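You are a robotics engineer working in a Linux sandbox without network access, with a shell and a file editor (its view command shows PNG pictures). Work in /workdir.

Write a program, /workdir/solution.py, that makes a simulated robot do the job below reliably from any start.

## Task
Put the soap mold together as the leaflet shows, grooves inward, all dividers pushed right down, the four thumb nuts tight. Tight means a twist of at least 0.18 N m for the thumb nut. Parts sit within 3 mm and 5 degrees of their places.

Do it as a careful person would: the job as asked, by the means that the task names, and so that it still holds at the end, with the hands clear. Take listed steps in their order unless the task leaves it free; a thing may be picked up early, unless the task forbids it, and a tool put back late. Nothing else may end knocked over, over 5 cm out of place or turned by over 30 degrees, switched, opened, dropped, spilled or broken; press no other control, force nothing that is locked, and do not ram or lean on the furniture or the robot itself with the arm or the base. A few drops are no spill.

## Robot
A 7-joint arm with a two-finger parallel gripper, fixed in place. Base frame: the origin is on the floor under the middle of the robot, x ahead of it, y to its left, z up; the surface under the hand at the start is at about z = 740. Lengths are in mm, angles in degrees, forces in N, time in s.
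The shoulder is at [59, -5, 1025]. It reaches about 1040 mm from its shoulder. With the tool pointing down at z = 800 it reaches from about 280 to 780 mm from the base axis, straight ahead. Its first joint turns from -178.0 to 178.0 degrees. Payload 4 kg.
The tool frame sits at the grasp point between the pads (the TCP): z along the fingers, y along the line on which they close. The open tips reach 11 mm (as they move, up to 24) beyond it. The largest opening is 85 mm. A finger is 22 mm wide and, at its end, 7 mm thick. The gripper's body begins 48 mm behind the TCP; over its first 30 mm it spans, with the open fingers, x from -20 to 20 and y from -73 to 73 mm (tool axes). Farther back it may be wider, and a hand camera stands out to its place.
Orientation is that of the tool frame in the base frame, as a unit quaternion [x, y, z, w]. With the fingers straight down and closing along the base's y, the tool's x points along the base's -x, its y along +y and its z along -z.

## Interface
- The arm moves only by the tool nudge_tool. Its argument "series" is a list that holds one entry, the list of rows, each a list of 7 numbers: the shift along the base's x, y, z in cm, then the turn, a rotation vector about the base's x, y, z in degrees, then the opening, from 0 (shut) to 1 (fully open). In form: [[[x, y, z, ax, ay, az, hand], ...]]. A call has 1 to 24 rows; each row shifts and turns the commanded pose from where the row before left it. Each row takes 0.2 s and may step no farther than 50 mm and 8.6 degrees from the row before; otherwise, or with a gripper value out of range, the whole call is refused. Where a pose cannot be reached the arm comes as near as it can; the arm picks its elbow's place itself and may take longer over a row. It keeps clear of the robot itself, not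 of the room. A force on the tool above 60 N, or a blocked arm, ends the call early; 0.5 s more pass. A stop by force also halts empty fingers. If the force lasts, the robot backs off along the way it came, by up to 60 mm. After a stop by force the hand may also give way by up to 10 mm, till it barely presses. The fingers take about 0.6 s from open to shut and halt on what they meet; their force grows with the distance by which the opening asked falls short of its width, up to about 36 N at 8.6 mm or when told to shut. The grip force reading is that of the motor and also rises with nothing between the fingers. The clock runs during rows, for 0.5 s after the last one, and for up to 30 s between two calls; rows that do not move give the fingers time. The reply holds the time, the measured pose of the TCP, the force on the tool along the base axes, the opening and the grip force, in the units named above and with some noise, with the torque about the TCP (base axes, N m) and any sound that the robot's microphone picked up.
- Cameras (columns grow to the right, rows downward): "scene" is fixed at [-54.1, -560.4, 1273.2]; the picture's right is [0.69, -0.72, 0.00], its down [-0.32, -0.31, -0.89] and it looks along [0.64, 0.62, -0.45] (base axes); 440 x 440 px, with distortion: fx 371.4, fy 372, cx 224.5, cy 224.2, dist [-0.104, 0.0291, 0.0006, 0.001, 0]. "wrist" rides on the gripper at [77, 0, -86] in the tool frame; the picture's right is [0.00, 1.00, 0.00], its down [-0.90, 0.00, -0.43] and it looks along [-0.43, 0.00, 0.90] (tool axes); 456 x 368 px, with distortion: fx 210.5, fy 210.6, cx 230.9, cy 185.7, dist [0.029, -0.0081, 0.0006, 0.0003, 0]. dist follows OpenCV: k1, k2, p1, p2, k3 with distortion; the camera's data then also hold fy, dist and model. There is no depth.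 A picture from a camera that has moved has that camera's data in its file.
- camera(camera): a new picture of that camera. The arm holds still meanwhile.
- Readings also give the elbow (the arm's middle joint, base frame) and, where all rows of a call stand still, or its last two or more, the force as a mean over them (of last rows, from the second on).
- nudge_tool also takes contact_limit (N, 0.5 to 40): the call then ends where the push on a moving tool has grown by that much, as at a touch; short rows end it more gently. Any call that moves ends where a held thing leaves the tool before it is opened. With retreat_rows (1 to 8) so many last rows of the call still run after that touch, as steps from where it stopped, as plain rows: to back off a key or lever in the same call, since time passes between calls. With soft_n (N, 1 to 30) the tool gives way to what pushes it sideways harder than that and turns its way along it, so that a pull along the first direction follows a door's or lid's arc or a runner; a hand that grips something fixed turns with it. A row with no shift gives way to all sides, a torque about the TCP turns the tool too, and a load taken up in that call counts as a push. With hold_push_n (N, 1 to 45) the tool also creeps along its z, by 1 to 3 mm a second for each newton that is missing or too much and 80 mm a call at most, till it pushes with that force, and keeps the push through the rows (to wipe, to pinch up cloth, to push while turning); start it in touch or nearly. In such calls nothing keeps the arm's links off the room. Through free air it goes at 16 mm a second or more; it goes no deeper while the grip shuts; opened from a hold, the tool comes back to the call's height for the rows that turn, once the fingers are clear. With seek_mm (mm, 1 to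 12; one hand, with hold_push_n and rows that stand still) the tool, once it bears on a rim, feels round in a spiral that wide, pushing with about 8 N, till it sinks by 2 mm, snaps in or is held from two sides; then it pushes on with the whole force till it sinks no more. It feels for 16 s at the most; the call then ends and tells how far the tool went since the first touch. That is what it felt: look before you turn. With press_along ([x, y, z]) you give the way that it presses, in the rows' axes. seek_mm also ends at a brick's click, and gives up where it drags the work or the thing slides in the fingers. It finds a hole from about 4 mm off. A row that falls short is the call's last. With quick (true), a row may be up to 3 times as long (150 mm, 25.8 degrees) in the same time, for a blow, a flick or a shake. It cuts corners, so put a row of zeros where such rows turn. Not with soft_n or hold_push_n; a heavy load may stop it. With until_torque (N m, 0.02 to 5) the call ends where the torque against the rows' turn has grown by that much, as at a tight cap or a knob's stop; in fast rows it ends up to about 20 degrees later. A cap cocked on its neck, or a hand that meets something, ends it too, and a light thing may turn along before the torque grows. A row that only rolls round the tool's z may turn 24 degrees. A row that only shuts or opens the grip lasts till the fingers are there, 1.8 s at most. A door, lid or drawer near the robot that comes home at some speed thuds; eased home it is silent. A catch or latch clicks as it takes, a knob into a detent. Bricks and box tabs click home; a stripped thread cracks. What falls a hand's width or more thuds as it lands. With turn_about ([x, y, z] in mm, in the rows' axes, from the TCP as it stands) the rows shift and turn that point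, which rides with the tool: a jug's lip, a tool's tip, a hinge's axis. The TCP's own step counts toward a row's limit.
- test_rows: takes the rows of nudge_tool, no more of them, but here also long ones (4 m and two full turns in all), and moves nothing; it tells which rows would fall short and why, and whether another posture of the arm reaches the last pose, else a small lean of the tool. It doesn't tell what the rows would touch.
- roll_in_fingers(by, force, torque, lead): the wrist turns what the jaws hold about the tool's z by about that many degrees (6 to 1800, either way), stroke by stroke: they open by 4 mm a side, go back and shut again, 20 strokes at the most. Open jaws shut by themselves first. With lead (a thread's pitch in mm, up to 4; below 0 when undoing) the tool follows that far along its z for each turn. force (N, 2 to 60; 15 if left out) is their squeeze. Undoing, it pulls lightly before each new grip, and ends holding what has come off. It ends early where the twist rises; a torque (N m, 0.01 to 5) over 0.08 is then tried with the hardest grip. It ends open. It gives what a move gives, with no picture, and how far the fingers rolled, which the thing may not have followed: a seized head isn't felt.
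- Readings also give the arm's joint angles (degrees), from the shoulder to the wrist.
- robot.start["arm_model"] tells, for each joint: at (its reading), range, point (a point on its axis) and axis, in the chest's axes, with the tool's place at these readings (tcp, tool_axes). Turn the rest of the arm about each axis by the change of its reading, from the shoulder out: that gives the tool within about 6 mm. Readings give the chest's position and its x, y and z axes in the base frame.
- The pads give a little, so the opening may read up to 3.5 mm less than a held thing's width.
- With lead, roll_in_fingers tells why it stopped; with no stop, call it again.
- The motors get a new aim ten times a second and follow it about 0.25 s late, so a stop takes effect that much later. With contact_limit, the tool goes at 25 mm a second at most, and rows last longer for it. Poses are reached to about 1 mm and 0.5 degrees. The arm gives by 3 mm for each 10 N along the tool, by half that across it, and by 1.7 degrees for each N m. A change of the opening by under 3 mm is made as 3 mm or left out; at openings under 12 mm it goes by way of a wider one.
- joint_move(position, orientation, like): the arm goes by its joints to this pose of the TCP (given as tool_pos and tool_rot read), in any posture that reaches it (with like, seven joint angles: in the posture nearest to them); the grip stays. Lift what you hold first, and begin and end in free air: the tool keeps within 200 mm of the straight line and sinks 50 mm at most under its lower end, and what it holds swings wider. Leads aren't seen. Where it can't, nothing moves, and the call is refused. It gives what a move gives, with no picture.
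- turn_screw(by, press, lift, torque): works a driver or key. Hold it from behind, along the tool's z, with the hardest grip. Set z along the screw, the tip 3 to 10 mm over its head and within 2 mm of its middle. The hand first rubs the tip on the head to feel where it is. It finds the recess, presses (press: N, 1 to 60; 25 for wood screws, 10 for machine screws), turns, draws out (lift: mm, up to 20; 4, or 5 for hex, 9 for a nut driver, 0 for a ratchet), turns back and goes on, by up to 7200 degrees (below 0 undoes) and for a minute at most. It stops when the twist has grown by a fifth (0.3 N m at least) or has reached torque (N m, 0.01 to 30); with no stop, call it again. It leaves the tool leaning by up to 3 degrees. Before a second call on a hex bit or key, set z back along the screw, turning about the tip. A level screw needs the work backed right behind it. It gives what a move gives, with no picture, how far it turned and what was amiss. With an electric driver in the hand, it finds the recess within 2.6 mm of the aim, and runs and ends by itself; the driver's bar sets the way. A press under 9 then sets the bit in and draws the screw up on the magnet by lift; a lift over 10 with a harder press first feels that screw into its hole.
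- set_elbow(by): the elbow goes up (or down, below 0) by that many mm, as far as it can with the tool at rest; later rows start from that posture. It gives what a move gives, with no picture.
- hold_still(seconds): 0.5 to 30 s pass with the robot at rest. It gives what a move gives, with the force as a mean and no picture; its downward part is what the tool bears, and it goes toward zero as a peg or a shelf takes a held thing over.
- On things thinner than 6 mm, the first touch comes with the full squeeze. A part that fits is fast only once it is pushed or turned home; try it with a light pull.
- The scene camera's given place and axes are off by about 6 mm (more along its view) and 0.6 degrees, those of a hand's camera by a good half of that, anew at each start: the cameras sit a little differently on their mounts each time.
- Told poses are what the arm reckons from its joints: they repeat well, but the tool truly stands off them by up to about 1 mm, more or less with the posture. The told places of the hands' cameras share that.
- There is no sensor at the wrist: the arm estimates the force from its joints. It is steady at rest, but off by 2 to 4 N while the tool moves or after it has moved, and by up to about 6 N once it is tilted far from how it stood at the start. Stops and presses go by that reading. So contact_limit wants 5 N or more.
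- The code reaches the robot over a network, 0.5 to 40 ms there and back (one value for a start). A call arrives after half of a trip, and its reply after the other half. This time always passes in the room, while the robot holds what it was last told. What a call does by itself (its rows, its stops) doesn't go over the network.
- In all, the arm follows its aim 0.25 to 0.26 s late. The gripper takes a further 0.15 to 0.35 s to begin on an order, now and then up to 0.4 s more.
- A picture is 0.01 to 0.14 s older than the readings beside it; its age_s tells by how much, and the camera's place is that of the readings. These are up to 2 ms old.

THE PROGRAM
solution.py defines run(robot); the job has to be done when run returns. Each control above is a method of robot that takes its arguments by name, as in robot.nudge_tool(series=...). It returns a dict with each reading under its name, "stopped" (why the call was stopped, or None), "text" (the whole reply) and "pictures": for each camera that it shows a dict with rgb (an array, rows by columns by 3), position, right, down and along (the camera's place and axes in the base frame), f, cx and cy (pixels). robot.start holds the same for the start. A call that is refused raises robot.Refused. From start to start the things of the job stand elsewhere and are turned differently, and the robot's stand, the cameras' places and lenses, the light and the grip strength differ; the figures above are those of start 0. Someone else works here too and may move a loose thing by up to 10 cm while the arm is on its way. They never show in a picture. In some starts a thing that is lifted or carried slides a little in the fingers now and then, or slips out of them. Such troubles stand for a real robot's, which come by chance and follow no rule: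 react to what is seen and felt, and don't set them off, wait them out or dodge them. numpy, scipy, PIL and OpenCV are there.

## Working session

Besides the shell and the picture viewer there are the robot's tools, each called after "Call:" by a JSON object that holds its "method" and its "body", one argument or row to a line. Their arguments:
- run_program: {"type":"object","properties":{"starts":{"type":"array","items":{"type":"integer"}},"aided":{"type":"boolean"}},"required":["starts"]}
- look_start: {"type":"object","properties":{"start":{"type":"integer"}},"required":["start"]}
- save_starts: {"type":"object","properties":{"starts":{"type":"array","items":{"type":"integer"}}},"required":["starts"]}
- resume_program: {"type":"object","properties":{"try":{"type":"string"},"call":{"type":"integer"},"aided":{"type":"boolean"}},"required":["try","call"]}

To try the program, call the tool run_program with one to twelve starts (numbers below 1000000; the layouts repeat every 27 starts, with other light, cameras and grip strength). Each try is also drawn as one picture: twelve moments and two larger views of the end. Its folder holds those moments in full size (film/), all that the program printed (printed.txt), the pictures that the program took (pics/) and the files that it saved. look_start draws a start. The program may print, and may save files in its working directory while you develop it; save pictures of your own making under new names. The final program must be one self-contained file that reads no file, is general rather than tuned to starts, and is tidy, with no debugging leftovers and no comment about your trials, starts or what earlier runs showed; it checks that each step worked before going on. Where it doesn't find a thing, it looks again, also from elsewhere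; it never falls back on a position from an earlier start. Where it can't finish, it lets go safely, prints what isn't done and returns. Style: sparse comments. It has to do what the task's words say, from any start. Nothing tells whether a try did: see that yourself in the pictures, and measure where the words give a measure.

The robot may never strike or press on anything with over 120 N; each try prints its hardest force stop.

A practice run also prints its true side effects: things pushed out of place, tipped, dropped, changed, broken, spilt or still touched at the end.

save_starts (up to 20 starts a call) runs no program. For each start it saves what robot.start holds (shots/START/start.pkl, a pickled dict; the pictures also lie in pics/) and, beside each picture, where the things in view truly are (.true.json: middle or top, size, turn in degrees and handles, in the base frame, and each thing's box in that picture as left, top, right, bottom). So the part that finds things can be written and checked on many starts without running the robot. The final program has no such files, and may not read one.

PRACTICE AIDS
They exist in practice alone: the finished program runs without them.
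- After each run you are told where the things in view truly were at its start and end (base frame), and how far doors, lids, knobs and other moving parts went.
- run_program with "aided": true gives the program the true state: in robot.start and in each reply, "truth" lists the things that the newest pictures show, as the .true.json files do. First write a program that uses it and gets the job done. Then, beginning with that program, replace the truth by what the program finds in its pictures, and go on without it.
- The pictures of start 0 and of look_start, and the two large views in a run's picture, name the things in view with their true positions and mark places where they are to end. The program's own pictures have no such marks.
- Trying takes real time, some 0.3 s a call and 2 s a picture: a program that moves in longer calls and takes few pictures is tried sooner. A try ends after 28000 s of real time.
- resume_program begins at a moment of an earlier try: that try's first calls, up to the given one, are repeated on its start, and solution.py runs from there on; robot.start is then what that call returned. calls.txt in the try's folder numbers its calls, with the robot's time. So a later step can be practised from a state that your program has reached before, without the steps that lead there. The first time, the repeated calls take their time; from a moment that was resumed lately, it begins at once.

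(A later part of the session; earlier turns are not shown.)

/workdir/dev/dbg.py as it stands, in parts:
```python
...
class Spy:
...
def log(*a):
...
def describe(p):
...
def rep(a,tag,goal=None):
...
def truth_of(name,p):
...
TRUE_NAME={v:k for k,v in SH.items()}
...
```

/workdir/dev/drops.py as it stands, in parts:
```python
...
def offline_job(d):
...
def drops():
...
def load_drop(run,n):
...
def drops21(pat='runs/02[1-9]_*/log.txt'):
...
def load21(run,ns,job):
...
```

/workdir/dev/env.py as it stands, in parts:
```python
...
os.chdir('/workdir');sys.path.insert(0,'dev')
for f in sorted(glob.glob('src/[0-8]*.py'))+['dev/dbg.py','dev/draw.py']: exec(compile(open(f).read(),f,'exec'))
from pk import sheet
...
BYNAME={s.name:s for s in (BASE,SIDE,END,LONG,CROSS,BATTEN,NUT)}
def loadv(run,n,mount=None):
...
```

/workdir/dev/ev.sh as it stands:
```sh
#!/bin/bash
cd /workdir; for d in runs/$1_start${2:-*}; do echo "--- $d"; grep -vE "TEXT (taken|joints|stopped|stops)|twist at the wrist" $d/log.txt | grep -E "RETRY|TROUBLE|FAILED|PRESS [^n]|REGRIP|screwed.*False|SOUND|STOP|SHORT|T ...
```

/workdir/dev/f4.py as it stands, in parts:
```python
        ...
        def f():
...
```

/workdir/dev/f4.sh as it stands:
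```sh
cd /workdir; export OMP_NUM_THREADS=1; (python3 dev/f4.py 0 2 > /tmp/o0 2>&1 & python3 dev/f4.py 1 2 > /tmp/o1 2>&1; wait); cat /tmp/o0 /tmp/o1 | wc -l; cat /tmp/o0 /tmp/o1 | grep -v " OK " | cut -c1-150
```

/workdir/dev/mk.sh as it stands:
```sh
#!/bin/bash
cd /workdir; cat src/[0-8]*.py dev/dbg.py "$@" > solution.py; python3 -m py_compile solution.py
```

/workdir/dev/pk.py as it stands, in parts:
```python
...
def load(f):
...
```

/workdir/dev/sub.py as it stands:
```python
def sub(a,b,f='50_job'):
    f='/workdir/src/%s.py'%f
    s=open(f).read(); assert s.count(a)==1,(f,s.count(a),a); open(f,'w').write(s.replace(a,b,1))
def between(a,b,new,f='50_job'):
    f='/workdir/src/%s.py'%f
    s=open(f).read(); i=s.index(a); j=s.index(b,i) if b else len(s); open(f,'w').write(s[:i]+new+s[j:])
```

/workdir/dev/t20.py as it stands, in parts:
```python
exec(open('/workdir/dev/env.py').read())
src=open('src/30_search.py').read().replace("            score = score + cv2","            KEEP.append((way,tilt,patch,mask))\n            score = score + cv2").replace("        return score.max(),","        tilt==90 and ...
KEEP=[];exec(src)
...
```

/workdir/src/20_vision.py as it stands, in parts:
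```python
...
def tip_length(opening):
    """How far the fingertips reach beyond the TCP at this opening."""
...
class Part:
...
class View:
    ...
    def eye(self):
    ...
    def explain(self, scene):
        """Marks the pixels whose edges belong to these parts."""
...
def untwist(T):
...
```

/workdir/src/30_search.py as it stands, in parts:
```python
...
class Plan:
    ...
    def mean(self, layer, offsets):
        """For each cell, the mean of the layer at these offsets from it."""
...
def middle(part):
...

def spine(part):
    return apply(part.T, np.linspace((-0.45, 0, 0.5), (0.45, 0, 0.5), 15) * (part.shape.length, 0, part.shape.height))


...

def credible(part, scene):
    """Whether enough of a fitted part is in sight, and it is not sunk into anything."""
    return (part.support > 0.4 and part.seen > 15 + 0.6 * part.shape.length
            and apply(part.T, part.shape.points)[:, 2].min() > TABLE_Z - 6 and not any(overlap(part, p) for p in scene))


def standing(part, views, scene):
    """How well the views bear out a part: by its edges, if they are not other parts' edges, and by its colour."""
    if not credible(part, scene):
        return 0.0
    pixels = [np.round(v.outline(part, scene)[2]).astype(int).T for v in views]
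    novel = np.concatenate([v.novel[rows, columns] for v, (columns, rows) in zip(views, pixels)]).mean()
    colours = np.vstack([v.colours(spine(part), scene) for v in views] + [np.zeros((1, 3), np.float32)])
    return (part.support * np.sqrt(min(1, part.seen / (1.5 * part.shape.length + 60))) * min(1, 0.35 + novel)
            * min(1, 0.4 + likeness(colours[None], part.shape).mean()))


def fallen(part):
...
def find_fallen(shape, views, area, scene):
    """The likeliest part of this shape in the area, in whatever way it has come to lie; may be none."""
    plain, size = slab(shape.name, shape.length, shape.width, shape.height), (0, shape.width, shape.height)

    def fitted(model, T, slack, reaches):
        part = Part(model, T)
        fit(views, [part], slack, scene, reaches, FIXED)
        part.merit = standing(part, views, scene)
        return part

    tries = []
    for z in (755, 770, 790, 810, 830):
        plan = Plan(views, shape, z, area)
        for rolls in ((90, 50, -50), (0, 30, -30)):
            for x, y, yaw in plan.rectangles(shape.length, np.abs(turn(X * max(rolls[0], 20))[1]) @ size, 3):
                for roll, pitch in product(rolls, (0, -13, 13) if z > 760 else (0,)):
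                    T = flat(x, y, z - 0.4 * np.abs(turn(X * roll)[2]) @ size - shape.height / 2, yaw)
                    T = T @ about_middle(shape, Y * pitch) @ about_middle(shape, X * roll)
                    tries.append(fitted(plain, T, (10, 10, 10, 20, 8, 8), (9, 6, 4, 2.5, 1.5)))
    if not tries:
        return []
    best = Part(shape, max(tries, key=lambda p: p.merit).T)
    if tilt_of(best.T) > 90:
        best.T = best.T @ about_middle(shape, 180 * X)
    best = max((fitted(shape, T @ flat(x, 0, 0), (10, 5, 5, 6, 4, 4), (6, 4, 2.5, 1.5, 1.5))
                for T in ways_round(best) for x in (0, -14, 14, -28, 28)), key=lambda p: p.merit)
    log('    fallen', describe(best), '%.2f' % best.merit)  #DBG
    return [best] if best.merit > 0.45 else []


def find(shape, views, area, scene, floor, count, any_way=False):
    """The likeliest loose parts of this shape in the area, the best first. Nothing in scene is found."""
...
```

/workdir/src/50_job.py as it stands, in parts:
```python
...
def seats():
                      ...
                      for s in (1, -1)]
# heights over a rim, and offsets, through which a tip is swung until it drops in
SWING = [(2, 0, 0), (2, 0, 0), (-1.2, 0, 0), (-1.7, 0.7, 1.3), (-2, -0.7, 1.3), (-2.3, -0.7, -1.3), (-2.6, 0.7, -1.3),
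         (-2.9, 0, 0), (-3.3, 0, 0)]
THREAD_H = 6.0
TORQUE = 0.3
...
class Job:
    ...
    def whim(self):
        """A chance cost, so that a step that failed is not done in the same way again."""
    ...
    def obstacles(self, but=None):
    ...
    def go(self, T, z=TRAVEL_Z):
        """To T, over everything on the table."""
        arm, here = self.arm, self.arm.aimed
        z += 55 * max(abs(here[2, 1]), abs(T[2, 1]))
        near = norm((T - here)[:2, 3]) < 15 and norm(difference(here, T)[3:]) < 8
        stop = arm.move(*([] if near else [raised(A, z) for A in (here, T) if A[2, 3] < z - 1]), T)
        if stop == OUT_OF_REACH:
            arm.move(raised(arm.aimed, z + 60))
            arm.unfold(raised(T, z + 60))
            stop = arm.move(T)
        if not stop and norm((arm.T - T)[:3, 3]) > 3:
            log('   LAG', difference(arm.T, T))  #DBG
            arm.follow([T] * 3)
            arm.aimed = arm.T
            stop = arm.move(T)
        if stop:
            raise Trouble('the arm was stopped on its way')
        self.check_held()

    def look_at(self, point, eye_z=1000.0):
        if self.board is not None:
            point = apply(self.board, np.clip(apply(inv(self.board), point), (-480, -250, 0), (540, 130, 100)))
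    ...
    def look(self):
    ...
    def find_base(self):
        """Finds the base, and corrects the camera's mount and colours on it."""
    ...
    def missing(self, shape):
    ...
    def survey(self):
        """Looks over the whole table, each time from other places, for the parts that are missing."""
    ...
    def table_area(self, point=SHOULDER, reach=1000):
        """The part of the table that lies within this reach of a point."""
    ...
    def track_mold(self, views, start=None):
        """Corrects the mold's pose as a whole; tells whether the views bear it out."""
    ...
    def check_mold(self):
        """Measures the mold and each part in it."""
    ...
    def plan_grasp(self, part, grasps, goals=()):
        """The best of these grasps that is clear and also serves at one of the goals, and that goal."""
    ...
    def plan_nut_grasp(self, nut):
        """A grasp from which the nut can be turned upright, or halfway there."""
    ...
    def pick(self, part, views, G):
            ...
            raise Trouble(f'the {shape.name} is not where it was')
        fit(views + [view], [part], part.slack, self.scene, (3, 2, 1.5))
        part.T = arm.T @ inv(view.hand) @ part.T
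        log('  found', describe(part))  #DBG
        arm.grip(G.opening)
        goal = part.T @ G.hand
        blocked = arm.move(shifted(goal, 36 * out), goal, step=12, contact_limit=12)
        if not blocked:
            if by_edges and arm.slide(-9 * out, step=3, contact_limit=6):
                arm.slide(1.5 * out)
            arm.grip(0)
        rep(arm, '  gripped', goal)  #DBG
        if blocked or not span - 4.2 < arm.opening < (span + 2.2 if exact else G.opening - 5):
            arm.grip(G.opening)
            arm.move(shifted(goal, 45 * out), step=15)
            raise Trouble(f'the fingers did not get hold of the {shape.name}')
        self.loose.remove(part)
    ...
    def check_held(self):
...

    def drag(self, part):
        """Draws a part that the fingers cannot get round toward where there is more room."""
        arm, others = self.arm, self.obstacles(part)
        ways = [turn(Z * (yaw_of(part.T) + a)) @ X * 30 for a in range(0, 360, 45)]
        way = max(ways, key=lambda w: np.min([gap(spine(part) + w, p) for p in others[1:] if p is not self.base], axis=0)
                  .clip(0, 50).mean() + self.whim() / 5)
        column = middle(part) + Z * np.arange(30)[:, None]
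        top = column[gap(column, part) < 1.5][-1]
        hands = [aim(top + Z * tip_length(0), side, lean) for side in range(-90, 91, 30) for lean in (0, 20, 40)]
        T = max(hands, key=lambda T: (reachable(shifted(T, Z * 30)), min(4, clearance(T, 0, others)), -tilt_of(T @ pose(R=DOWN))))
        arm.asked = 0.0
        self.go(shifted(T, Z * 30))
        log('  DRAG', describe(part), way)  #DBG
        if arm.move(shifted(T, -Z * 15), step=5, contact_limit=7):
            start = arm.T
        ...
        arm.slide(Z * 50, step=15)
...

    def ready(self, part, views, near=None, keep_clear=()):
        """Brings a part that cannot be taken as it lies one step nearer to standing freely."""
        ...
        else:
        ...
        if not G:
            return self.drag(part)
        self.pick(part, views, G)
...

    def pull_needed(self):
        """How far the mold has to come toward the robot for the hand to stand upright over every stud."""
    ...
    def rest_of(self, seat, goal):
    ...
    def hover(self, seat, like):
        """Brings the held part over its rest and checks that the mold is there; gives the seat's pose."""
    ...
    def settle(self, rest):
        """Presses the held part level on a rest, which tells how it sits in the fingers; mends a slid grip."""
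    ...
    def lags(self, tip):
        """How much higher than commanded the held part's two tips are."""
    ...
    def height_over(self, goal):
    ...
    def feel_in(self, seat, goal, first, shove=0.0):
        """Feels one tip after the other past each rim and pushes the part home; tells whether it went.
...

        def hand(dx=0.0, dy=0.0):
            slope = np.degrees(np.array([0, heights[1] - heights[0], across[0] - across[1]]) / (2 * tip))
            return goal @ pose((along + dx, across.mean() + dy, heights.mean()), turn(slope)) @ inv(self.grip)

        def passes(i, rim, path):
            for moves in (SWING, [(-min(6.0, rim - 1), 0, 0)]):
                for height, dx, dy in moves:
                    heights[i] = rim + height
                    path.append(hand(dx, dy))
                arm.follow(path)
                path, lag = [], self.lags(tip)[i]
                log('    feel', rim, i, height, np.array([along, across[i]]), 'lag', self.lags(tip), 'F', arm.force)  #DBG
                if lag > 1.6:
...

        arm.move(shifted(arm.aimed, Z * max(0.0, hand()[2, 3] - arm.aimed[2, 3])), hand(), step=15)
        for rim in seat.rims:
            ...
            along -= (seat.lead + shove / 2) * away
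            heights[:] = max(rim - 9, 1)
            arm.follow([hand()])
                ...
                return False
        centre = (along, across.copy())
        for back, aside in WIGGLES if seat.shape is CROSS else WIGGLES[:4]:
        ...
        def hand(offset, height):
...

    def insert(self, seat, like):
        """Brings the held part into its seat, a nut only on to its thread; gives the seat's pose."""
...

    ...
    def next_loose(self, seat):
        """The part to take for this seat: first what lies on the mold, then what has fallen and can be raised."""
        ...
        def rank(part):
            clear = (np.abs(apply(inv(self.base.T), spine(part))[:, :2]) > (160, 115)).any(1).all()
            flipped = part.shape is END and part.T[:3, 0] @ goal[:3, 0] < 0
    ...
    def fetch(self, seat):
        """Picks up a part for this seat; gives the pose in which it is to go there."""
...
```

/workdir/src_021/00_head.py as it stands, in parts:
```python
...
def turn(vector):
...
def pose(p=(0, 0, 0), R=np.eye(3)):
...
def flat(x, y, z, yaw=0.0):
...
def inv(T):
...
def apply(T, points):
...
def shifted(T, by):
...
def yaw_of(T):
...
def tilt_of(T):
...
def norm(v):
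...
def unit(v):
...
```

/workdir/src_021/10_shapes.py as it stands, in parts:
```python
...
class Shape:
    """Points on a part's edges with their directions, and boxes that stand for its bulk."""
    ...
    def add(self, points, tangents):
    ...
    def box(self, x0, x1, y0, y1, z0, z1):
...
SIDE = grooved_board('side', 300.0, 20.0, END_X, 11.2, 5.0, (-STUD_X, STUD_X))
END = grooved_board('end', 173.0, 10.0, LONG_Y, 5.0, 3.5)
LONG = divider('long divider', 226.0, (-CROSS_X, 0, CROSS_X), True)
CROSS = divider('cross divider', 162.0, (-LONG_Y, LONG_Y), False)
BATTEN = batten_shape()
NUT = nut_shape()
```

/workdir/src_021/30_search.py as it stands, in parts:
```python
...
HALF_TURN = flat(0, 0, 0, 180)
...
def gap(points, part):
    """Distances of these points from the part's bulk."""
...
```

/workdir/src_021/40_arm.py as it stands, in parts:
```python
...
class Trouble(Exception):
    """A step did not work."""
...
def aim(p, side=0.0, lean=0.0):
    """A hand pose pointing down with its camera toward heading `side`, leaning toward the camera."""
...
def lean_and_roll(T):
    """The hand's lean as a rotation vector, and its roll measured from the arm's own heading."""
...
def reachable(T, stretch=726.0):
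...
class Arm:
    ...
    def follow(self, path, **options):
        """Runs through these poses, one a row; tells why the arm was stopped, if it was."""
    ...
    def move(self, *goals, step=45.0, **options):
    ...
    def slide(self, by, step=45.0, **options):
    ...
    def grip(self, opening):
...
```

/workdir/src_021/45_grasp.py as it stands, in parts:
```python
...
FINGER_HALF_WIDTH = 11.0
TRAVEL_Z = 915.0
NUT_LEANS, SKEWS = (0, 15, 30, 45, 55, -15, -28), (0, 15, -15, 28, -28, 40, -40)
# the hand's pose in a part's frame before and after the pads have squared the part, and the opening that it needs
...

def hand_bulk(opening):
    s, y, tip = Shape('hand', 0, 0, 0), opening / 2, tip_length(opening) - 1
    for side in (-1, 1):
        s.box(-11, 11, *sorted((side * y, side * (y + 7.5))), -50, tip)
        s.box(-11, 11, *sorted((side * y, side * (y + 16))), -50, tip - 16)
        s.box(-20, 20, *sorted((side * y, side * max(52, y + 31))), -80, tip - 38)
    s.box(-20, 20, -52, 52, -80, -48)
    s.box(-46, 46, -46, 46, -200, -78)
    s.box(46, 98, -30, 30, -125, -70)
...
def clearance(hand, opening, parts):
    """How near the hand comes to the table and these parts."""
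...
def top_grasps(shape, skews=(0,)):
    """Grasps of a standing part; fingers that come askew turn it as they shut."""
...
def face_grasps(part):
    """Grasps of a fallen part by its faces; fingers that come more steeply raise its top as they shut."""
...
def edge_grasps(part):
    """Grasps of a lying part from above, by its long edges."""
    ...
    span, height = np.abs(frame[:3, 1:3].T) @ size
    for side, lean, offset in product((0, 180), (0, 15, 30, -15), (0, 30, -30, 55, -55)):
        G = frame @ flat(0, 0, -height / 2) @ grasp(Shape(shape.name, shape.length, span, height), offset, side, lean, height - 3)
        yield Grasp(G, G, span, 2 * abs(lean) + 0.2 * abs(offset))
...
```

View /workdir/v/a.png

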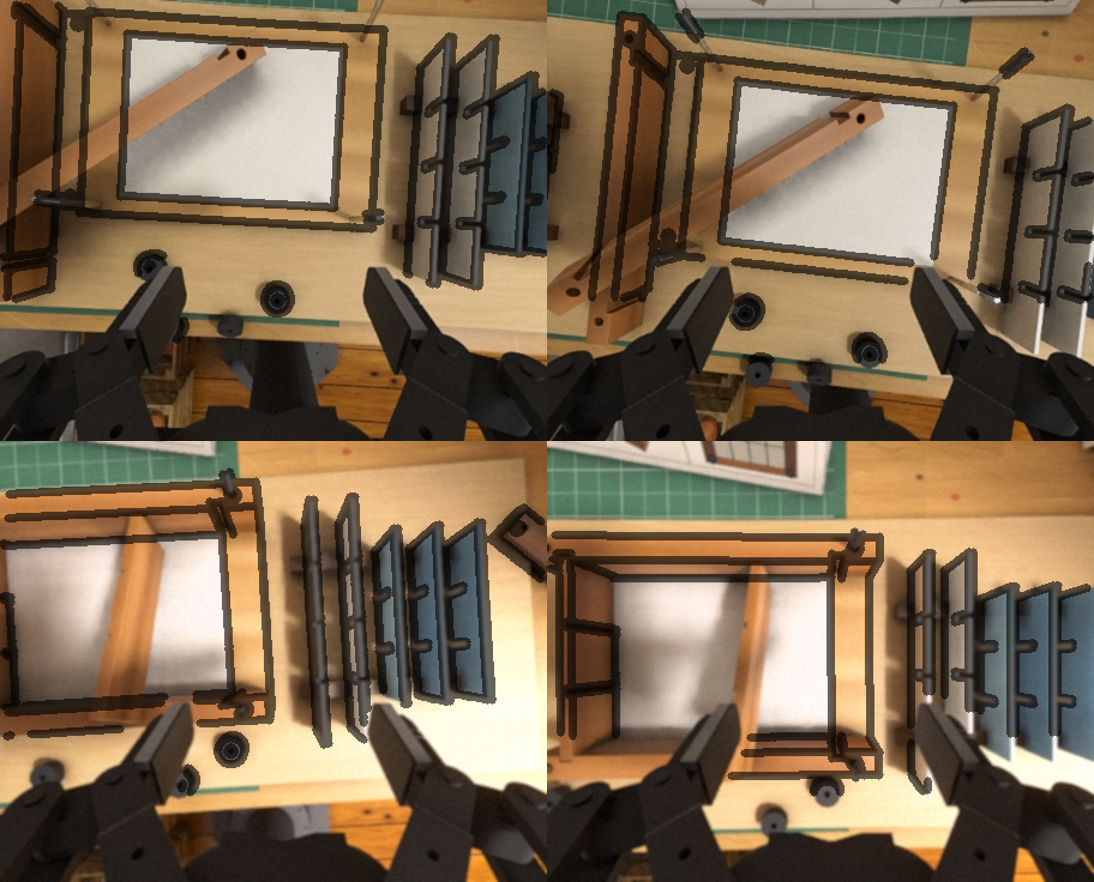

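```bash
cd /workdir && cat > /tmp/f6.py <<'E'
exec(open('/workdir/dev/drops.py').read())
import builtins
def cases():
    for run,shape,at,ns,job in drops21():
        if (run[5:],ns[0]) in (('021_start8',48),('021_start1',40)):
            j,views,tr=load21(run,ns,job)
            if j.placed: j.track_mold(views)
            yield j,views,shape,at
    for run,shape,at,n,truth in drops():
        if (run[5:],n) in (('019_start11',42),): yield (*load_drop(run,n),shape,at)
fit0=fit
for j,views,shape,at in cases():
    rec=[]
    def fit(views,parts,*a,**k):
        T=parts[0].T;fit0(views,parts,*a,**k);rec.append((parts[0],T))
    for v in views: v.explain(j.scene)
    find_fallen(shape,views,j.table_area(at,220),j.scene)
    print(len(rec))
    for p,T in sorted(rec,key=lambda r:-r[0].support*(r[0].seen>100)*(0.5+r[0].merit))[:6]: print(np.round(middle(p)),describe(p)[-44:],'%.2f'%p.merit,credible(p,j.scene),np.round(middle(Part(shape,T))))
    fit=fit0
E
python3 /tmp/f6.py
```

```text
244
[ 692. -105.  768.] 6.3] yaw 87.57 rp [-13.2   3.2] sup 0.64/263 0.31 True [688. -98. 772.]
[ 684. -105.  767.] 748.4] yaw 89.39 rp [-33.   1.] sup 0.62/328 0.31 True [688. -98. 770.]
[ 684. -105.  768.] 748.8] yaw 89.38 rp [-33.   1.] sup 0.57/434 0.33 True [ 684. -105.  767.]
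[ 688. -106.  763.] 44. ] yaw -90.76 rp [34.  -1.1] sup 0.54/350 0.30 True [ 684. -105.  767.]
[685. -77. 767.] 8.2] yaw 89.44 rp [-33.1   0.9] sup 0.54/425 0.29 True [685. -77. 767.]
[684. -91. 767.] 8.4] yaw 89.51 rp [-33.    0.8] sup 0.54/426 0.29 True [685. -91. 767.]
244
[636. 196. 800.] 94.8] yaw 178.49 rp [75.5  0.8] sup 0.58/313 0.56 True [627. 184. 815.]
[761.  66. 753.] 0.8] yaw 89.81 rp [110.2   0. ] sup 0.80/132 0.15 True [749.  64. 766.]
[767. 162. 735.] 724. ] yaw 90.39 rp [61.  -0.9] sup 0.89/163 0.00 False [761. 162. 751.]
[761.  73. 747.] 748.7] yaw 89.64 rp [95.1  0.2] sup 0.69/131 0.13 True [761.  74. 751.]
[767. 166. 735.] 723.9] yaw 90.31 rp [61.  -0.7] sup 0.87/163 0.00 False [761. 162. 740.]
[762. 164. 742.] 728.6] yaw 89.66 rp [53.9  0.1] sup 0.82/162 0.00 False [749. 158. 755.]
244
[642. 316. 776.] 3.5] yaw -178.94 rp [-8.  -0.7] sup 0.52/277 0.48 True [636. 315. 772.]
[642. 316. 776.] 3.3] yaw -178.98 rp [-8.  -0.4] sup 0.51/265 0.46 True [642. 316. 776.]
[670. 316. 775.] 3.1] yaw -178.98 rp [-8.  -0.4] sup 0.49/268 0.45 True [670. 316. 775.]
[661. 316. 775.] 3.2] yaw -178.97 rp [-7.9 -0.5] sup 0.48/275 0.44 True [656. 316. 776.]
[628. 316. 776.] .9 753.2] yaw 0.99 rp [8.  0.4] sup 0.45/304 0.44 True [628. 316. 776.]
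[709. 304. 729.]  707.4] yaw 0.95 rp [13.1  0.1] sup 0.84/320 0.00 False [704. 299. 737.]
```

```bash
cd /workdir && cat > /tmp/p2.py <<'E'
exec(open('/workdir/dev/sub.py').read())
between('def spine(part):','def credible(','''def core(part):
    """Points spread over the middle plane of a part."""
    s = part.shape
    across = (Y if s.width > s.height else Z) * (max(s.width, s.height) / 2 - 8)
    line = np.linspace(-1, 1, 15)[:, None] * X * (s.length / 2 - 8) + Z * s.height / 2
    return apply(part.T, np.r_[line - across, line, line + across])


def overlap(a, b):
    return (gap(core(a) + 3 * Z, b) < 0.25 * min(a.shape.width, a.shape.height) + 1).sum() > 2


''','30_search')
sub('spine(part), scene','core(part), scene','30_search')
sub('(0, -13, 13) if z > 760','(0, -10, 10, -20, 20) if z > 760','30_search')
sub('inv(self.base.T), spine(part))','inv(self.base.T), core(part))')
E
python3 /tmp/p2.py; timeout 575 bash dev/f4.sh; cat /tmp/o0 /tmp/o1 | grep " OK " | awk '{print $(NF-2)}' | sort | head -8 | tr '\n' ' '
```

```text
0.52 0.63 0.64 0.65 0.66 0.67 0.70 0.70 
```

```bash
cd /workdir && grep -l "d_s" dev/t*.py; tail -25 dev/t22.py
```

```text
np.set_printoptions(precision=2,suppress=True,linewidth=200)
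ok=collections.defaultdict(list);bad=[];cnt=collections.defaultdict(list)
for f in sorted(sum((glob.glob('runs/%s_*/log.txt'%r) for r in sys.argv[1:]),[])):
    if '019_start5' in f: continue
    cur={};nf=0
    for l in open(f):
        m=re.search(r'found (\w+)',l)
        if m: shape=m.group(1)
        m=re.search(r'gripped.* w [\d.]+ ([\d.]+)',l)
        if m: g=float(m.group(1))
        m=re.search(r'feel ([\d.]+) (\d) (\S+) \[(.*?)\] lag \[(.*?)\] F \[(.*?)\]',l)
        if m:
            i=int(m.group(2));lag=np.array(m.group(5).split(),float);F=np.array(m.group(6).split(),float)
            k=(m.group(1),i)
            if m.group(3)=='-3.3': cur[k]=[];nf+=1
            cur.setdefault(k,[]).append((lag[i],lag[i]-lag[1-i],F[2]))
        if ' press level' in l and float(l.split('level')[1].split()[0])<1.5:
            for j,(k,v) in enumerate(cur.items()): ok[shape,j%2].append((g,*np.max(v,0)))
            cnt[shape].append(nf);cur={};nf=0
        if 'FAILED' in l:
            bad.append((f[5:16],shape,g,nf,[np.round(np.array(v)[:,:2],1).tolist() for v in cur.values()]));cur={};nf=0
for k,v in sorted(ok.items()):
    v=np.array(v);print(k,len(v),'lag',np.percentile(v[:,1],[50,90,100]),'diff',np.percentile(v[:,2],[50,75,90,100]),'Fz',np.percentile(v[:,3],[50,90,100]))
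for k,v in cnt.items(): print(k,sorted(v))
for b in bad: print(*b)
```

```bash
cd /workdir && sleep 60; pgrep -f f4.py; cat /tmp/o0 /tmp/o1 | wc -l; cat /tmp/o0 /tmp/o1 | grep -v " OK " | cut -c1-150
cat > dev/s1.py <<'E'
exec(open('/workdir/dev/drops.py').read())
k,m=int(sys.argv[1]),int(sys.argv[2]);seen=set()
runs=[r for r in sorted(glob.glob('runs/0[12][0-9]_start*'),reverse=True) if r[5:8]>='017' and glob.glob(r+'/job_0_*.pkl')]
runs=[r for r in runs if not (r[9:] in seen or seen.add(r[9:]))]
for run in runs[k::m]:
    job=min(glob.glob(run+'/job_0_*.pkl'),key=lambda f:int(f.split('_')[-1][:-4]));d=pickle.load(open(job,'rb'))
    j=offline_job(d);t0=time.time();views=[]
    for n in range(1,18):
        dd=pickle.load(open('%s/v%03d.pkl'%(run,n),'rb'))
        if dd['call']>d['call']: break
        v=loadv(run,n,d['mount']);v.soft*=d['white']/dd['white'];views.append(v)
    tr={(t['name'],tuple(t['centre'])):t for v in views for t in v.truth or []}.values()
    old=list(j.loose);j.loose=[];out=[]
    for shape in (END,LONG,CROSS,SIDE,BATTEN,NUT):
        j.loose+=find(shape,views,j.table_area(),j.scene,j.floor,j.missing(shape))
        ok=lambda p:any(t['name']==TRUE_NAME[shape] and norm(middle(p)-t['centre'])<12 for t in tr)
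        a=[p for p in j.loose if p.shape is shape];b=[p for p in old if p.shape is shape]
        out.append('%d/%d(%d/%d)%s'%(sum(map(ok,a)),len(a),sum(map(ok,b)),len(b),'%.2f'%min([p.merit for p in a]+[1])))
    print(run[5:],*out,'t%.0f'%(time.time()-t0),flush=True)
E
```

```text
76
019_start11 49 end NONE [([699.0, 265.0, 765.0], -179.0, 58), ([696.0, 181.0, 789.0], 1.0, 0)]
021_start1 40 side NONE [([517.0, 189.0, 806.0], -51.0, 30)]
019_start11 42 end NONE [([699.0, 265.0, 765.0], -179.0, 58)]
019_start9 72 cross BAD e 14.5 tilt 43/54 yaw 0/0 sup 0.68/568 m 0.68 t 24
```

```bash
cd /workdir && export OMP_NUM_THREADS=1; (python3 dev/s1.py 0 2 > /tmp/s0 2>&1 & python3 dev/s1.py 1 2 > /tmp/s1 2>&1; wait); cat /tmp/s0 /tmp/s1; python3 dev/f4.py 0 1 021_start8:48 021_start12:47 021_start6:78 021_start6:46 021_start3:48 019_start9:72
```

```text
021_start9 2/2(2/2)0.72 2/2(2/2)0.66 3/3(3/3)0.48 2/2(2/2)0.77 2/2(2/2)0.78 4/4(4/4)0.22 t14
021_start6 2/2(2/2)0.78 2/2(2/2)0.50 3/3(3/3)0.62 2/2(2/2)0.70 2/2(2/2)0.50 4/4(4/4)0.56 t13
021_start3 2/2(2/2)0.73 2/2(2/2)0.62 3/3(3/3)0.60 2/2(2/2)0.81 2/2(2/2)0.79 4/4(4/4)0.40 t12
021_start11 2/2(2/2)0.68 2/2(2/2)0.66 3/3(3/3)0.53 2/2(2/2)0.73 2/2(2/2)0.69 4/4(4/4)0.53 t13
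017_start7 2/2(2/2)0.71 2/2(2/2)0.60 3/3(3/3)0.48 2/2(2/2)0.72 2/2(2/2)0.73 4/4(4/4)0.21 t11
017_start20 2/2(2/2)0.70 2/2(2/2)0.66 3/3(3/3)0.63 2/2(2/2)0.83 1/1(1/1)0.60 4/4(4/4)0.49 t11
017_start19 2/2(2/2)0.83 2/2(2/2)0.61 3/3(3/3)0.54 2/2(2/2)0.82 2/2(2/2)0.60 4/4(4/4)0.30 t11
017_start16 2/2(2/2)0.78 2/2(2/2)0.60 3/3(3/3)0.60 2/2(2/2)0.71 2/2(2/2)0.53 4/4(4/4)0.57 t10
017_start13 2/2(2/2)0.68 2/2(2/2)0.64 3/3(3/3)0.60 2/2(2/2)0.63 1/1(1/1)0.79 4/4(4/4)0.42 t11
021_start8 2/2(2/2)0.70 2/2(2/2)0.69 3/3(3/3)0.62 2/2(2/2)0.69 2/2(2/2)0.46 4/4(4/4)0.50 t12
021_start4 2/2(2/2)0.78 2/2(2/2)0.64 3/3(3/3)0.67 2/2(2/2)0.75 2/2(2/2)0.90 4/4(4/4)0.45 t12
021_start12 2/2(2/2)0.76 2/2(2/2)0.68 3/3(3/3)0.59 2/2(2/2)0.83 2/2(2/2)0.61 4/4(4/4)0.45 t12
021_start1 2/2(2/2)0.83 2/2(2/2)0.64 3/3(3/3)0.66 2/2(2/2)0.77 1/2(1/2)0.36 4/4(3/3)0.33 t12
017_start21 2/2(2/2)0.66 2/2(2/2)0.45 3/3(3/3)0.41 2/2(2/2)0.69 2/2(2/2)0.42 4/4(4/4)0.37 t11
017_start2 2/2(2/2)0.82 2/2(2/2)0.63 3/3(3/3)0.72 2/2(2/2)0.85 2/2(2/2)0.91 4/4(4/4)0.42 t10
017_start18 2/2(2/2)0.61 2/2(2/2)0.52 3/3(3/3)0.61 2/2(2/2)0.54 2/2(2/2)0.55 4/4(4/4)0.34 t11
017_start14 2/2(2/2)0.67 2/2(2/2)0.58 3/3(3/3)0.65 2/2(2/2)0.55 2/2(2/2)0.51 4/4(4/4)0.45 t10
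019_start9 72 cross BAD e 14.5 tilt 43/54 yaw 0/0 sup 0.68/568 m 0.68 t 22
021_start12 47 end OK  e 0.5 tilt 89/90 yaw -179/1 sup 0.94/474 m 0.94 t 18
021_start3 48 end BAD e 3.3 tilt 79/90 yaw -3/-3 sup 0.83/369 m 0.83 t 21
021_start6 46 side NONE [([485.0, 314.0, 789.0], -147.0, 0), ([583.0, 160.0, 789.0], 33.0, 0)]
021_start6 78 side OK  e 0.9 tilt 1/0 yaw 24/24 sup 0.81/776 m 0.81 t 27
021_start8 48 end OK  e 0.4 tilt 17/17 yaw -3/-3 sup 0.86/617 m 0.86 t 20
```

```bash
cd /workdir && cat > /tmp/p3.py <<'E'
exec(open('/workdir/dev/sub.py').read())
between('def hand_bulk(','    s.box(-46, 46','''def hand_bulk(opening):
    s, y, tip = Shape('hand', 0, 0, 0), opening / 2, tip_length(opening) - 1
    for side, (half, thick, back) in product((-1, 1), FINGER_STEPS):
        s.box(-half, half, *sorted((side * y, side * (y + thick))), -80, tip - back)
    s.box(-20, 20, -55, 55, -80, -44)
''','45_grasp')
sub('''TRAVEL_Z = 915.0
''','''# half width and thickness of a finger from this far behind its tip
FINGER_STEPS = ((FINGER_HALF_WIDTH, 7.5, 0), (8, 13, 5), (8, 19, 16), (8, 25, 28), (20, 32, 40))
TRAVEL_Z = 915.0
''','45_grasp')
between('# heights over a rim, and offsets','THREAD_H =','''# offsets through which a tip is swung on a rim until it drops in
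GROOVE_SWING = [(0.7, 1.3), (-0.7, 1.3), (-0.7, -1.3), (0.7, -1.3)]
HOLE_SWING = [(1.6 * np.cos(a), 2.2 * np.sin(a)) for a in np.arange(1, 11) * np.pi / 4]
''')
between('''        def hand(dx=0.0, dy=0.0):''','''                arm.follow(path)''','''        def hand(dx=0.0, dy=0.0):
            sway = across + dy
            slope = np.degrees(np.array([0, heights[1] - heights[0], sway[0] - sway[1]]) / (2 * tip))
            return goal @ pose((along + dx, sway.mean(), heights.mean()), turn(slope)) @ inv(self.grip)

        def passes(i, rim, path):
            swing = [(0, 0)] * 3 + (GROOVE_SWING if seat.lead else HOLE_SWING) + [(0, 0)] * 2
            for moves in (zip(np.r_[2, 2, np.linspace(-1.2, -3.3, len(swing) - 2)], swing), [(-min(6.0, rim - 1), (0, 0))]):
                for height, (dx, dy) in moves:
                    heights[i] = rim + height
                    path.append(hand(dx, dy if seat.lead else dy * np.eye(2)[i]))
''')
between('''            heights[:] = max(rim - 9, 1)''','''        centre = (along, across.copy())''','''            if not any(sinks(rim, rock) for rock in ((0,) if seat.lead else (0, 3, 4.5))):
                return False
''')
sub('''        arm.move(shifted(arm.aimed, Z * max(0.0, hand()[2, 3]''','''        def sinks(rim, rock):
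            if rock:
                heights[:] = self.height_over(goal) - 2.5
                arm.follow([hand(0, rock * np.sin(a) * np.array([1, -1])) for a in np.arange(17) * np.pi / 4])
            for depth in (9, 12):
                heights[:] = max(rim - depth, 1)
                arm.follow([hand()])
            log('    step %.1f' % heights[0], 'rock', rock, 'lag', self.lags(tip), 'F', arm.force)  #DBG
            return self.lags(tip).max() < 2.6

        arm.move(shifted(arm.aimed, Z * max(0.0, hand()[2, 3]''')
sub('''            self.check_held()
            self.arm.slide(Z * (seat.rims[0] + 25''','''            self.check_held()
            if len(seat.rims) > 1 and 0 < self.height_over(goal) < seat.rims[0] - 10 and not self.ease():
                return goal
            self.arm.slide(Z * (seat.rims[0] + 25''')
sub('''    def insert(self, seat, like):''','''    def ease(self):
        """Takes the strain off a part that is wedged on the studs; tells whether it is still between the fingers."""
        self.arm.move(self.arm.T)
        self.arm.grip(self.span + 6)
        self.arm.grip(0)
        log('   EASE', self.arm.opening)  #DBG
        return self.arm.opening > self.span - 5

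    def insert(self, seat, like):''')
sub('arm.slide(-9 * out, step=3, contact_limit=6)','arm.slide(-6 * out, step=3, contact_limit=6)')
between('    def drag(self, part):','    def ready(','''    def graspable(self, part):
        if part.shape is NUT:
            return bool(self.plan_nut_grasp(part))
        upright = part.shape is BATTEN or not fallen(part)
        return bool(self.plan_grasp(part, top_grasps(part.shape) if upright else [*face_grasps(part), *edge_grasps(part)])[0])

    def plan_push(self, part):
        """The shut hand behind the part, and the shift that brings the part to where it can be grasped."""
        others, start, options = self.obstacles(part), part.T, []
        for angle in range(0, 360, 45 if part.shape is NUT else 90):
            frame = flat(*middle(part)[:2], 0, yaw_of(start) + angle)
            points = apply(inv(frame) @ start, part.shape.points)
            points = points[np.abs(points[:, 1]) < 25]
            rear = points[points[:, 0] < points[:, 0].min() + 3]
            tips = [aim(apply(frame, (rear[:, 0].min() - 16, 0, rear[:, 2].min() + 2)), yaw_of(frame) + side, lean)
                    for lean in (0, 20, 35) for side in (0, 90, 180, 270)]
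            hands = [shifted(T, Z * FINGER_HALF_WIDTH * abs(T[2, 0])) @ flat(0, 0, -tip_length(0)) for T in tips]
            for length in (15, 30, 50, 75, 100):
                way = frame[:3, 0] * (length + 15)
                hands = [T for T in hands if all(reachable(shifted(T, by)) and clearance(shifted(T, by + 3 * Z), 0, others) > 1.5
                                                 for by in (0 * Z, 45 * Z, way / 2, way))]
                part.T = shifted(start, frame[:3, 0] * length)
                free = hands and not any(overlap(part, p) for p in others) and apply(inv(self.board), core(part))[:, 1].min() > -180
                if free:
                    options.append((not self.graspable(part), length + 3 * self.whim(), hands[0], way))
                part.T = start
                if not free or not options[-1][0]:
                    break
        if not options:
            raise Trouble(f'the {part.shape.name} lies where the fingers cannot get at it')
        return min(options, key=lambda o: (o[0], -o[1] if o[0] else o[1]))[2:]

    def push(self, part):
        arm, (T, way) = self.arm, self.plan_push(part)
        arm.asked = 0.0
        self.go(shifted(T, Z * 45))
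        log('  PUSH', describe(part), way, untwist(T))  #DBG
        if arm.move(shifted(T, -Z * 6), step=5, contact_limit=6):
            arm.slide(Z * 1.2)
        start = arm.T
        arm.slide(way, step=5, contact_limit=15)
        moved = norm((arm.T - start)[:2, 3])
        rep(arm, '  pushed %.0f' % moved, T)  #DBG
        part.T = shifted(part.T, unit(way) * max(0, moved - 6))
        arm.slide(-4 * unit(way))
        arm.slide(Z * 50, step=15)
        self.check_mold()

''')
sub('return self.drag(part)','return self.push(part)')
E
python3 /tmp/p3.py; cat dev/g3.py; sed -i 's/DRAG/PUSH|EASE|rock [1-9]/' dev/ev.sh
```

```text
exec(open('/workdir/dev/drops.py').read())
F={**pickle.load(open('/tmp/found0.pkl','rb')),**pickle.load(open('/tmp/found1.pkl','rb'))}
def gd(p,G):
    if G is None: return '-'
    h=p.T@G.hand;l,r=lean_and_roll(h);return 'ok(lean %.0f roll %.0f x %.0f o %.0f)'%(norm(l),r,G.hand[0,3],G.opening)
for i in sorted(F):
    run,n,name,T,t=F[i]
    j=offline_job(pickle.load(open('%s/job_drop%d.pkl'%(run,n),'rb')))
    p=Part(BYNAME[name],T);j.loose.append(p);t0=time.time()
    s='%d %s tilt %.0f/%d z %.0f'%(i,name[:5],tilt_of(T),t[2],middle(p)[2]-749)
    if not fallen(p): s+=' top '+gd(p,j.plan_grasp(p,top_grasps(p.shape))[0])
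    else: s+=' face '+gd(p,j.plan_grasp(p,face_grasps(p))[0])+' edge '+gd(p,j.plan_grasp(p,edge_grasps(p))[0])
    print(s,'%.1fs'%(time.time()-t0),flush=True)
```

```bash
cd /workdir && cp /tmp/found?.pkl dev/ && cat > dev/g5.py <<'E'
exec(open('/workdir/dev/drops.py').read())
F={**pickle.load(open('dev/found0.pkl','rb')),**pickle.load(open('dev/found1.pkl','rb'))}
k,m=int(sys.argv[1]),int(sys.argv[2])
for i in sorted(F)[k::m]:
    run,n,name,T,t=F[i]
    j=offline_job(pickle.load(open('%s/job_drop%d.pkl'%(run,n),'rb')))
    p=Part(BYNAME[name],T);j.loose.append(p);t0=time.time()
    s='%d %s tilt %.0f at %s'%(i,name[:5],tilt_of(T),np.round(apply(inv(j.base.T),middle(p))))
    if j.graspable(p): print(s,'G',flush=True);continue
    try:
        H,way=j.plan_push(p);p.T=shifted(p.T,way-15*unit(way));s+=' push %s lean %.0f -> %s'%(np.round(way@j.base.T[:3,:3]),norm(lean_and_roll(H)[0]),j.graspable(p))
    except Trouble as e: s+=' STUCK'
    print(s,'%.1fs'%(time.time()-t0),flush=True)
E
export OMP_NUM_THREADS=1; (python3 dev/g5.py 0 2 > /tmp/s0 2>&1 & python3 dev/g5.py 1 2 > /tmp/s1 2>&1; wait); cat /tmp/s0 /tmp/s1 | grep -c " G$"; cat /tmp/s0 /tmp/s1 | grep -v " G$" | sed -E 's/ +/ /g'
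```

```text
28
8 side tilt 89 at [-195. -57. 10.] push [ 6. -29. 0.] lean 20 -> True 1.5s
50 long tilt 92 at [195. -41. 16.] push [ 11. -64. 0.] lean 20 -> True 6.4s
```

```bash
cd /workdir && cat > dev/g6.py <<'E'
exec(open('/workdir/dev/drops.py').read())
def cases():
  for f in sorted(glob.glob('runs/%s_*/log.txt'%sys.argv[1])):
    run=os.path.dirname(f);last=None
    for l in open(f):
        m=re.search(r'=== seat (\d+) (.*?) call (\d+)',l)
        if m: job='%s/job_%s_%s.pkl'%(run,m.group(1),m.group(3))
        m=re.search(r'DROPPED \[.*?\] (.*?) \[(.*?)\] yaw (\S+) rp \[(.*?)\]',l)
        if m: yield run,job,Part(BYNAME[m.group(1)],pose(np.array(m.group(2).split(),float),turn(Z*float(m.group(3)))@turn(np.r_[np.array(m.group(4).split(),float),0])))
for run,job,p in cases():
    j=offline_job(pickle.load(open(job,'rb')));j.held=None;j.loose.append(p);t0=time.time()
    s='%s %s tilt %.0f at %s'%(run[5:],p.shape.name[:5],tilt_of(p.T),np.round(apply(inv(j.base.T),middle(p))))
    if j.graspable(p): continue
    try:
        H,way=j.plan_push(p);p.T=shifted(p.T,way-15*unit(way));s+=' push %s lean %.0f -> %s'%(np.round(way@j.base.T[:3,:3]),norm(lean_and_roll(H)[0]),j.graspable(p))
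    except Trouble as e: s+=' STUCK'
    print(s,'%.1fs'%(time.time()-t0),flush=True)
E
python3 dev/g6.py 021 | sed -E 's/ +/ /g'
cat > dev/g7.py <<'E'
exec(open('/workdir/dev/drops.py').read())
seen=set()
for run in sorted(glob.glob('runs/017_start*')):
    out=[]
    for i in range(15):
        fs=glob.glob('%s/job_%d*.pkl'%(run,i));fs=[f for f in fs if re.search(r'job_%d(_\d+)?\.pkl'%i,f)]
        if not fs: continue
        j=offline_job(pickle.load(open(fs[0],'rb')));seat=j.seats[i];j.held=None
        if j.missing(seat.shape)>0 or seat.part: continue
        p=j.next_loose(seat);goal=j.base.T@seat.T
        if i==1 and j.pull_needed(): continue
        if p.shape is NUT: G=j.plan_nut_grasp(p);out.append('n%d'%G.opening if G else 'NONE')
        else:
            G=j.plan_grasp(p,top_grasps(p.shape),[goal] if p.shape in (SIDE,END) else [goal,goal@HALF_TURN])[0]
            out.append('%.0f/%.0f'%(G.cost,G.opening-p.shape.width) if G else 'NONE')
    print(run[5:],*out)
E
python3 dev/g7.py; sed -i "s#src/\[0-8\]#'+os.environ.get('SRC','src')+'/[0-8]#" dev/env.py; SRC=src_021 python3 dev/g7.py
```

```text
021_start1 cross tilt 0 at [-9. 3. 22.] STUCK 0.2s
021_start11 long tilt 89 at [ 37. -46. 46.] STUCK 0.6s
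021_start12 long tilt 90 at [ 9. -142. 2.] push [-114. -12. 0.] lean 0 -> True 2.8s
021_start3 end tilt 87 at [-176. -6. 4.] push [ 1. 115. 0.] lean 0 -> True 1.0s
021_start4 cross tilt 92 at [179. -37. 16.] push [30. -2. -0.] lean 20 -> True 3.0s
021_start9 side tilt 74 at [-16. 119. 24.] push [12. 27. 0.] lean 0 -> True 3.6s
017_start13 0/16 0/16 0/16 0/16 0/16 0/16 0/16 0/16 n42 n42 n42
017_start14 0/16 0/16 0/16 0/16 0/16 0/16 0/16 0/16 0/16 7/16 16/16 n42 n42
017_start16 0/16 10/16 10/16 0/16 0/16 0/16 0/16 0/16 36/16 n42 n42
017_start18 0/16 0/16 0/16 0/16 0/16 0/16 30/16 9/16 n42
017_start19 0/16 0/16 0/16 0/16 0/16 0/16 0/16 0/16 0/16 10/16 0/16 n42 n42 n42
017_start2 0/16 0/16 10/16 0/16 0/16 0/16 0/16 0/16 29/16 9/16 n42 n42 n42
017_start20 10/16 10/16 20/16 0/16 0/16 0/16 0/16 n42
017_start21 8/9 0/16 10/16 0/16 0/9 0/16 0/16 0/16 19/16 NONE n42
017_start4 0/16 0/16 0/16 0/16 0/16 0/16 0/16 0/16 0/16 54/9 0/16
017_start7 0/16 10/16 20/16 0/9 0/16 0/16 0/16 0/16 NONE 0/16 n42 n42
017_start13 0/16 0/16 0/16 0/16 0/16 0/16 0/16 0/16 n42 n42 n42
017_start14 0/16 0/16 0/16 0/16 0/16 0/16 0/16 0/16 0/16 7/16 16/16 n42 n42
017_start16 0/16 10/16 10/16 0/16 0/16 0/16 0/16 0/16 36/16 n42 n42
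017_start18 0/16 0/16 0/16 0/16 0/16 0/16 30/16 0/9 n42
017_start19 0/16 0/16 0/16 0/16 0/16 0/16 0/16 0/16 0/16 10/16 0/16 n42 n42 n42
017_start2 0/16 0/16 10/16 0/16 0/16 0/16 0/16 0/16 29/16 0/9 n42 n42 n42
017_start20 10/16 10/16 20/16 0/16 0/16 0/16 0/16 n42
017_start21 0/9 0/16 10/16 0/16 0/16 0/16 0/16 0/16 19/16 NONE n42
017_start4 0/16 0/16 0/16 0/16 0/16 0/16 0/16 0/16 0/16 40/9 0/16
017_start7 0/16 10/16 20/16 0/16 0/16 0/16 0/16 0/16 NONE 0/16 n42 n42
```

```bash
cd /workdir && grep -E "INJECT|DROPPED|READY|gripped|RETRY|laid|found long" runs/021_start11/log.txt | sed -E 's/ +/ /g; s/: the force on the tool changed.*//; s/array//; s/\| true d//' | awk '/INJECT long/{c=1} c' | head -12 | cut -c1-200; grep "base base" runs/021_start11/log.txt | tail -1 | cut -c1-80;  grep -B6 "DROPPED.*long" runs/021_start11/log.txt | grep view | tail -2
```

```text
 534 INJECT long divider 11 16
 534 RETRY injected
 547 DROPPED [548.6 88.2 914.7] long divider [612.8 60.4 794.8] yaw 91.96 rp [-87.9 11.4] sup 0.81/588  [ 1.3 -0.3 -0.6] yaw 92 tilt 90
 565 READY long divider [612.6 60.6 795.9] yaw 91.85 rp [-88.8 11.2] sup 0.81/287  [ 1.1 -0. 0.1] yaw 92 tilt 90 (([ -30. , -20.67, 22.74, -0. , -128.03, -126.52]), np.float64(54.04420145924408), 6.0)
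 570 found long divider [612.1 60.2 796.5] yaw 91.83 rp [-89. 11.1] sup 0.83/431  [ 0.6 -0.4 0.7] yaw 92 tilt 90
 577 gripped [589.4 36.5 829.4] err [-0.88 0.99 5.35] [ 0.13 0.03 -0.13] F [-0.6, 0.3, 2.7] [0.24, -0.17, -0.18] w 0.0 35.5 
 579 RETRY the fingers did not get hold of the long divider
 610 RETRY the long divider is not where it was
 674 READY long divider [640.6 64.4 795.4] yaw 92.57 rp [-88.5 11. ] sup 0.77/289  [ 1.2 -0.5 -0.2] yaw 93 tilt 90 (([ 30. , -20.52, 22.88, -0. , -128.45, -126.1 ]), np.float64(54.06618119900373), 6.0
 679 found long divider [639.9 63.9 795.5] yaw 92.63 rp [-88.3 11. ] sup 0.77/412  [ 0.4 -1.1 -0.1] yaw 93 tilt 90
 685 gripped [614.5 94.4 799.9] err [-1.4 -2.56 -8.7 ] [-0.26 -0.82 0.34] F [0.1, -0.6, 1.6] [0.33, -0.06, -0.23] w 44.8 44.7 
 694 laid down [514.4 17.7 825. ] err [-0.65 -0.12 -0.51] [ 0.66 -0.05 -0.19] F [0.2, -1.2, 3.2] [0.38, -0.09, -0.02] w 44.8 44.6 stopped in row 11
1058    base base [633.7 101.3 749. ] yaw -88.76 rp [-0.  0.] sup 0.63/274 | tru
```

```bash
cd /workdir && cat > /tmp/p4.py <<'E'
exec(open('/workdir/dev/sub.py').read())
sub('''    for side, lean, offset in product((0, 180), (0, 15, 30, -15), (0, 30, -30, 55, -55)):
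''','''    far = 70 if shape is SIDE else shape.length / 2 - 20
    for side, lean, offset in product((0, 180), (0, 15, 30, -15), np.linspace(-far, far, 7)):
''','45_grasp')
sub('''        for angle in range(0, 360, 45 if part.shape is NUT else 90):
            frame = flat(*middle(part)[:2], 0, yaw_of(start) + angle)
''','''        for angle, aside in product(range(0, 360, 45 if part.shape is NUT else 90), (0, 0.35, -0.35)):
            if aside and (angle % 180 == 0 or part.shape is NUT):
                continue
            frame = flat(*middle(part)[:2], 0, yaw_of(start) + angle) @ flat(0, aside * part.shape.length, 0)
''')
sub('''length + 3 * self.whim(), hands[0], way))''','''length + 3 * self.whim(), aside, hands[0], way))''')
sub('''key=lambda o: (o[0], -o[1] if o[0] else o[1]))[2:]''','''key=lambda o: (o[0], (-o[1] if o[0] else o[1]) + 150 * abs(o[2])))[3:]''')
E
python3 /tmp/p4.py; python3 dev/g6.py 021 | sed -E 's/ +/ /g'
cat > dev/e13.py <<'E'

import random
def run(robot):
    global HOLE_SWING
    robot=Spy(robot); job=Job(robot); arm=job.arm
    rng=random.Random(int(sum(robot.start['tool_pos'])*10))
    job.find_base();job.survey();seat=job.seats[0];full=HOLE_SWING
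    like=job.fetch(seat);res=[]
    for trial in range(10):
        HOLE_SWING=full if trial%2==0 else [(0,0)]
        goal=job.hover(seat,like)
        if not job.settle(job.rest_of(seat,goal)): log('NOSETTLE');continue
        a,b=(rng.choice((-1,1))*rng.uniform(1.2,2.2) for _ in 'ab')
        off=goal@flat(rng.uniform(-1.2,1.2),(a+b)/2,0,np.degrees((a-b)/259));t=robot.t
        log('TRIAL',trial,'swing' if trial%2==0 else 'none',a,b)
        ok=job.feel_in(seat,off,trial//2%2);job.look()
        log('RESULT',ok,robot.t-t,truth_of('grooved side',job.held.T[:3,3]));res.append('%d:%d'%(ok,robot.t-t))
        if not ok and 0<job.height_over(goal)<60 and not job.ease(): res.append('fell');break
        arm.move(arm.T);arm.slide(Z*(95-job.height_over(goal)),step=8);job.check_mold()
    print(*res)
E
dev/mk.sh dev/e13.py
```

```text
021_start1 cross tilt 0 at [-9. 3. 22.] STUCK 0.3s
021_start12 long tilt 90 at [ 9. -142. 2.] push [-90. -9. 0.] lean 0 -> True 4.1s
021_start3 end tilt 87 at [-176. -6. 4.] push [ 1. 115. 0.] lean 0 -> False 1.7s
021_start4 cross tilt 92 at [179. -37. 16.] push [ 2. 30. 0.] lean 0 -> True 2.8s
```

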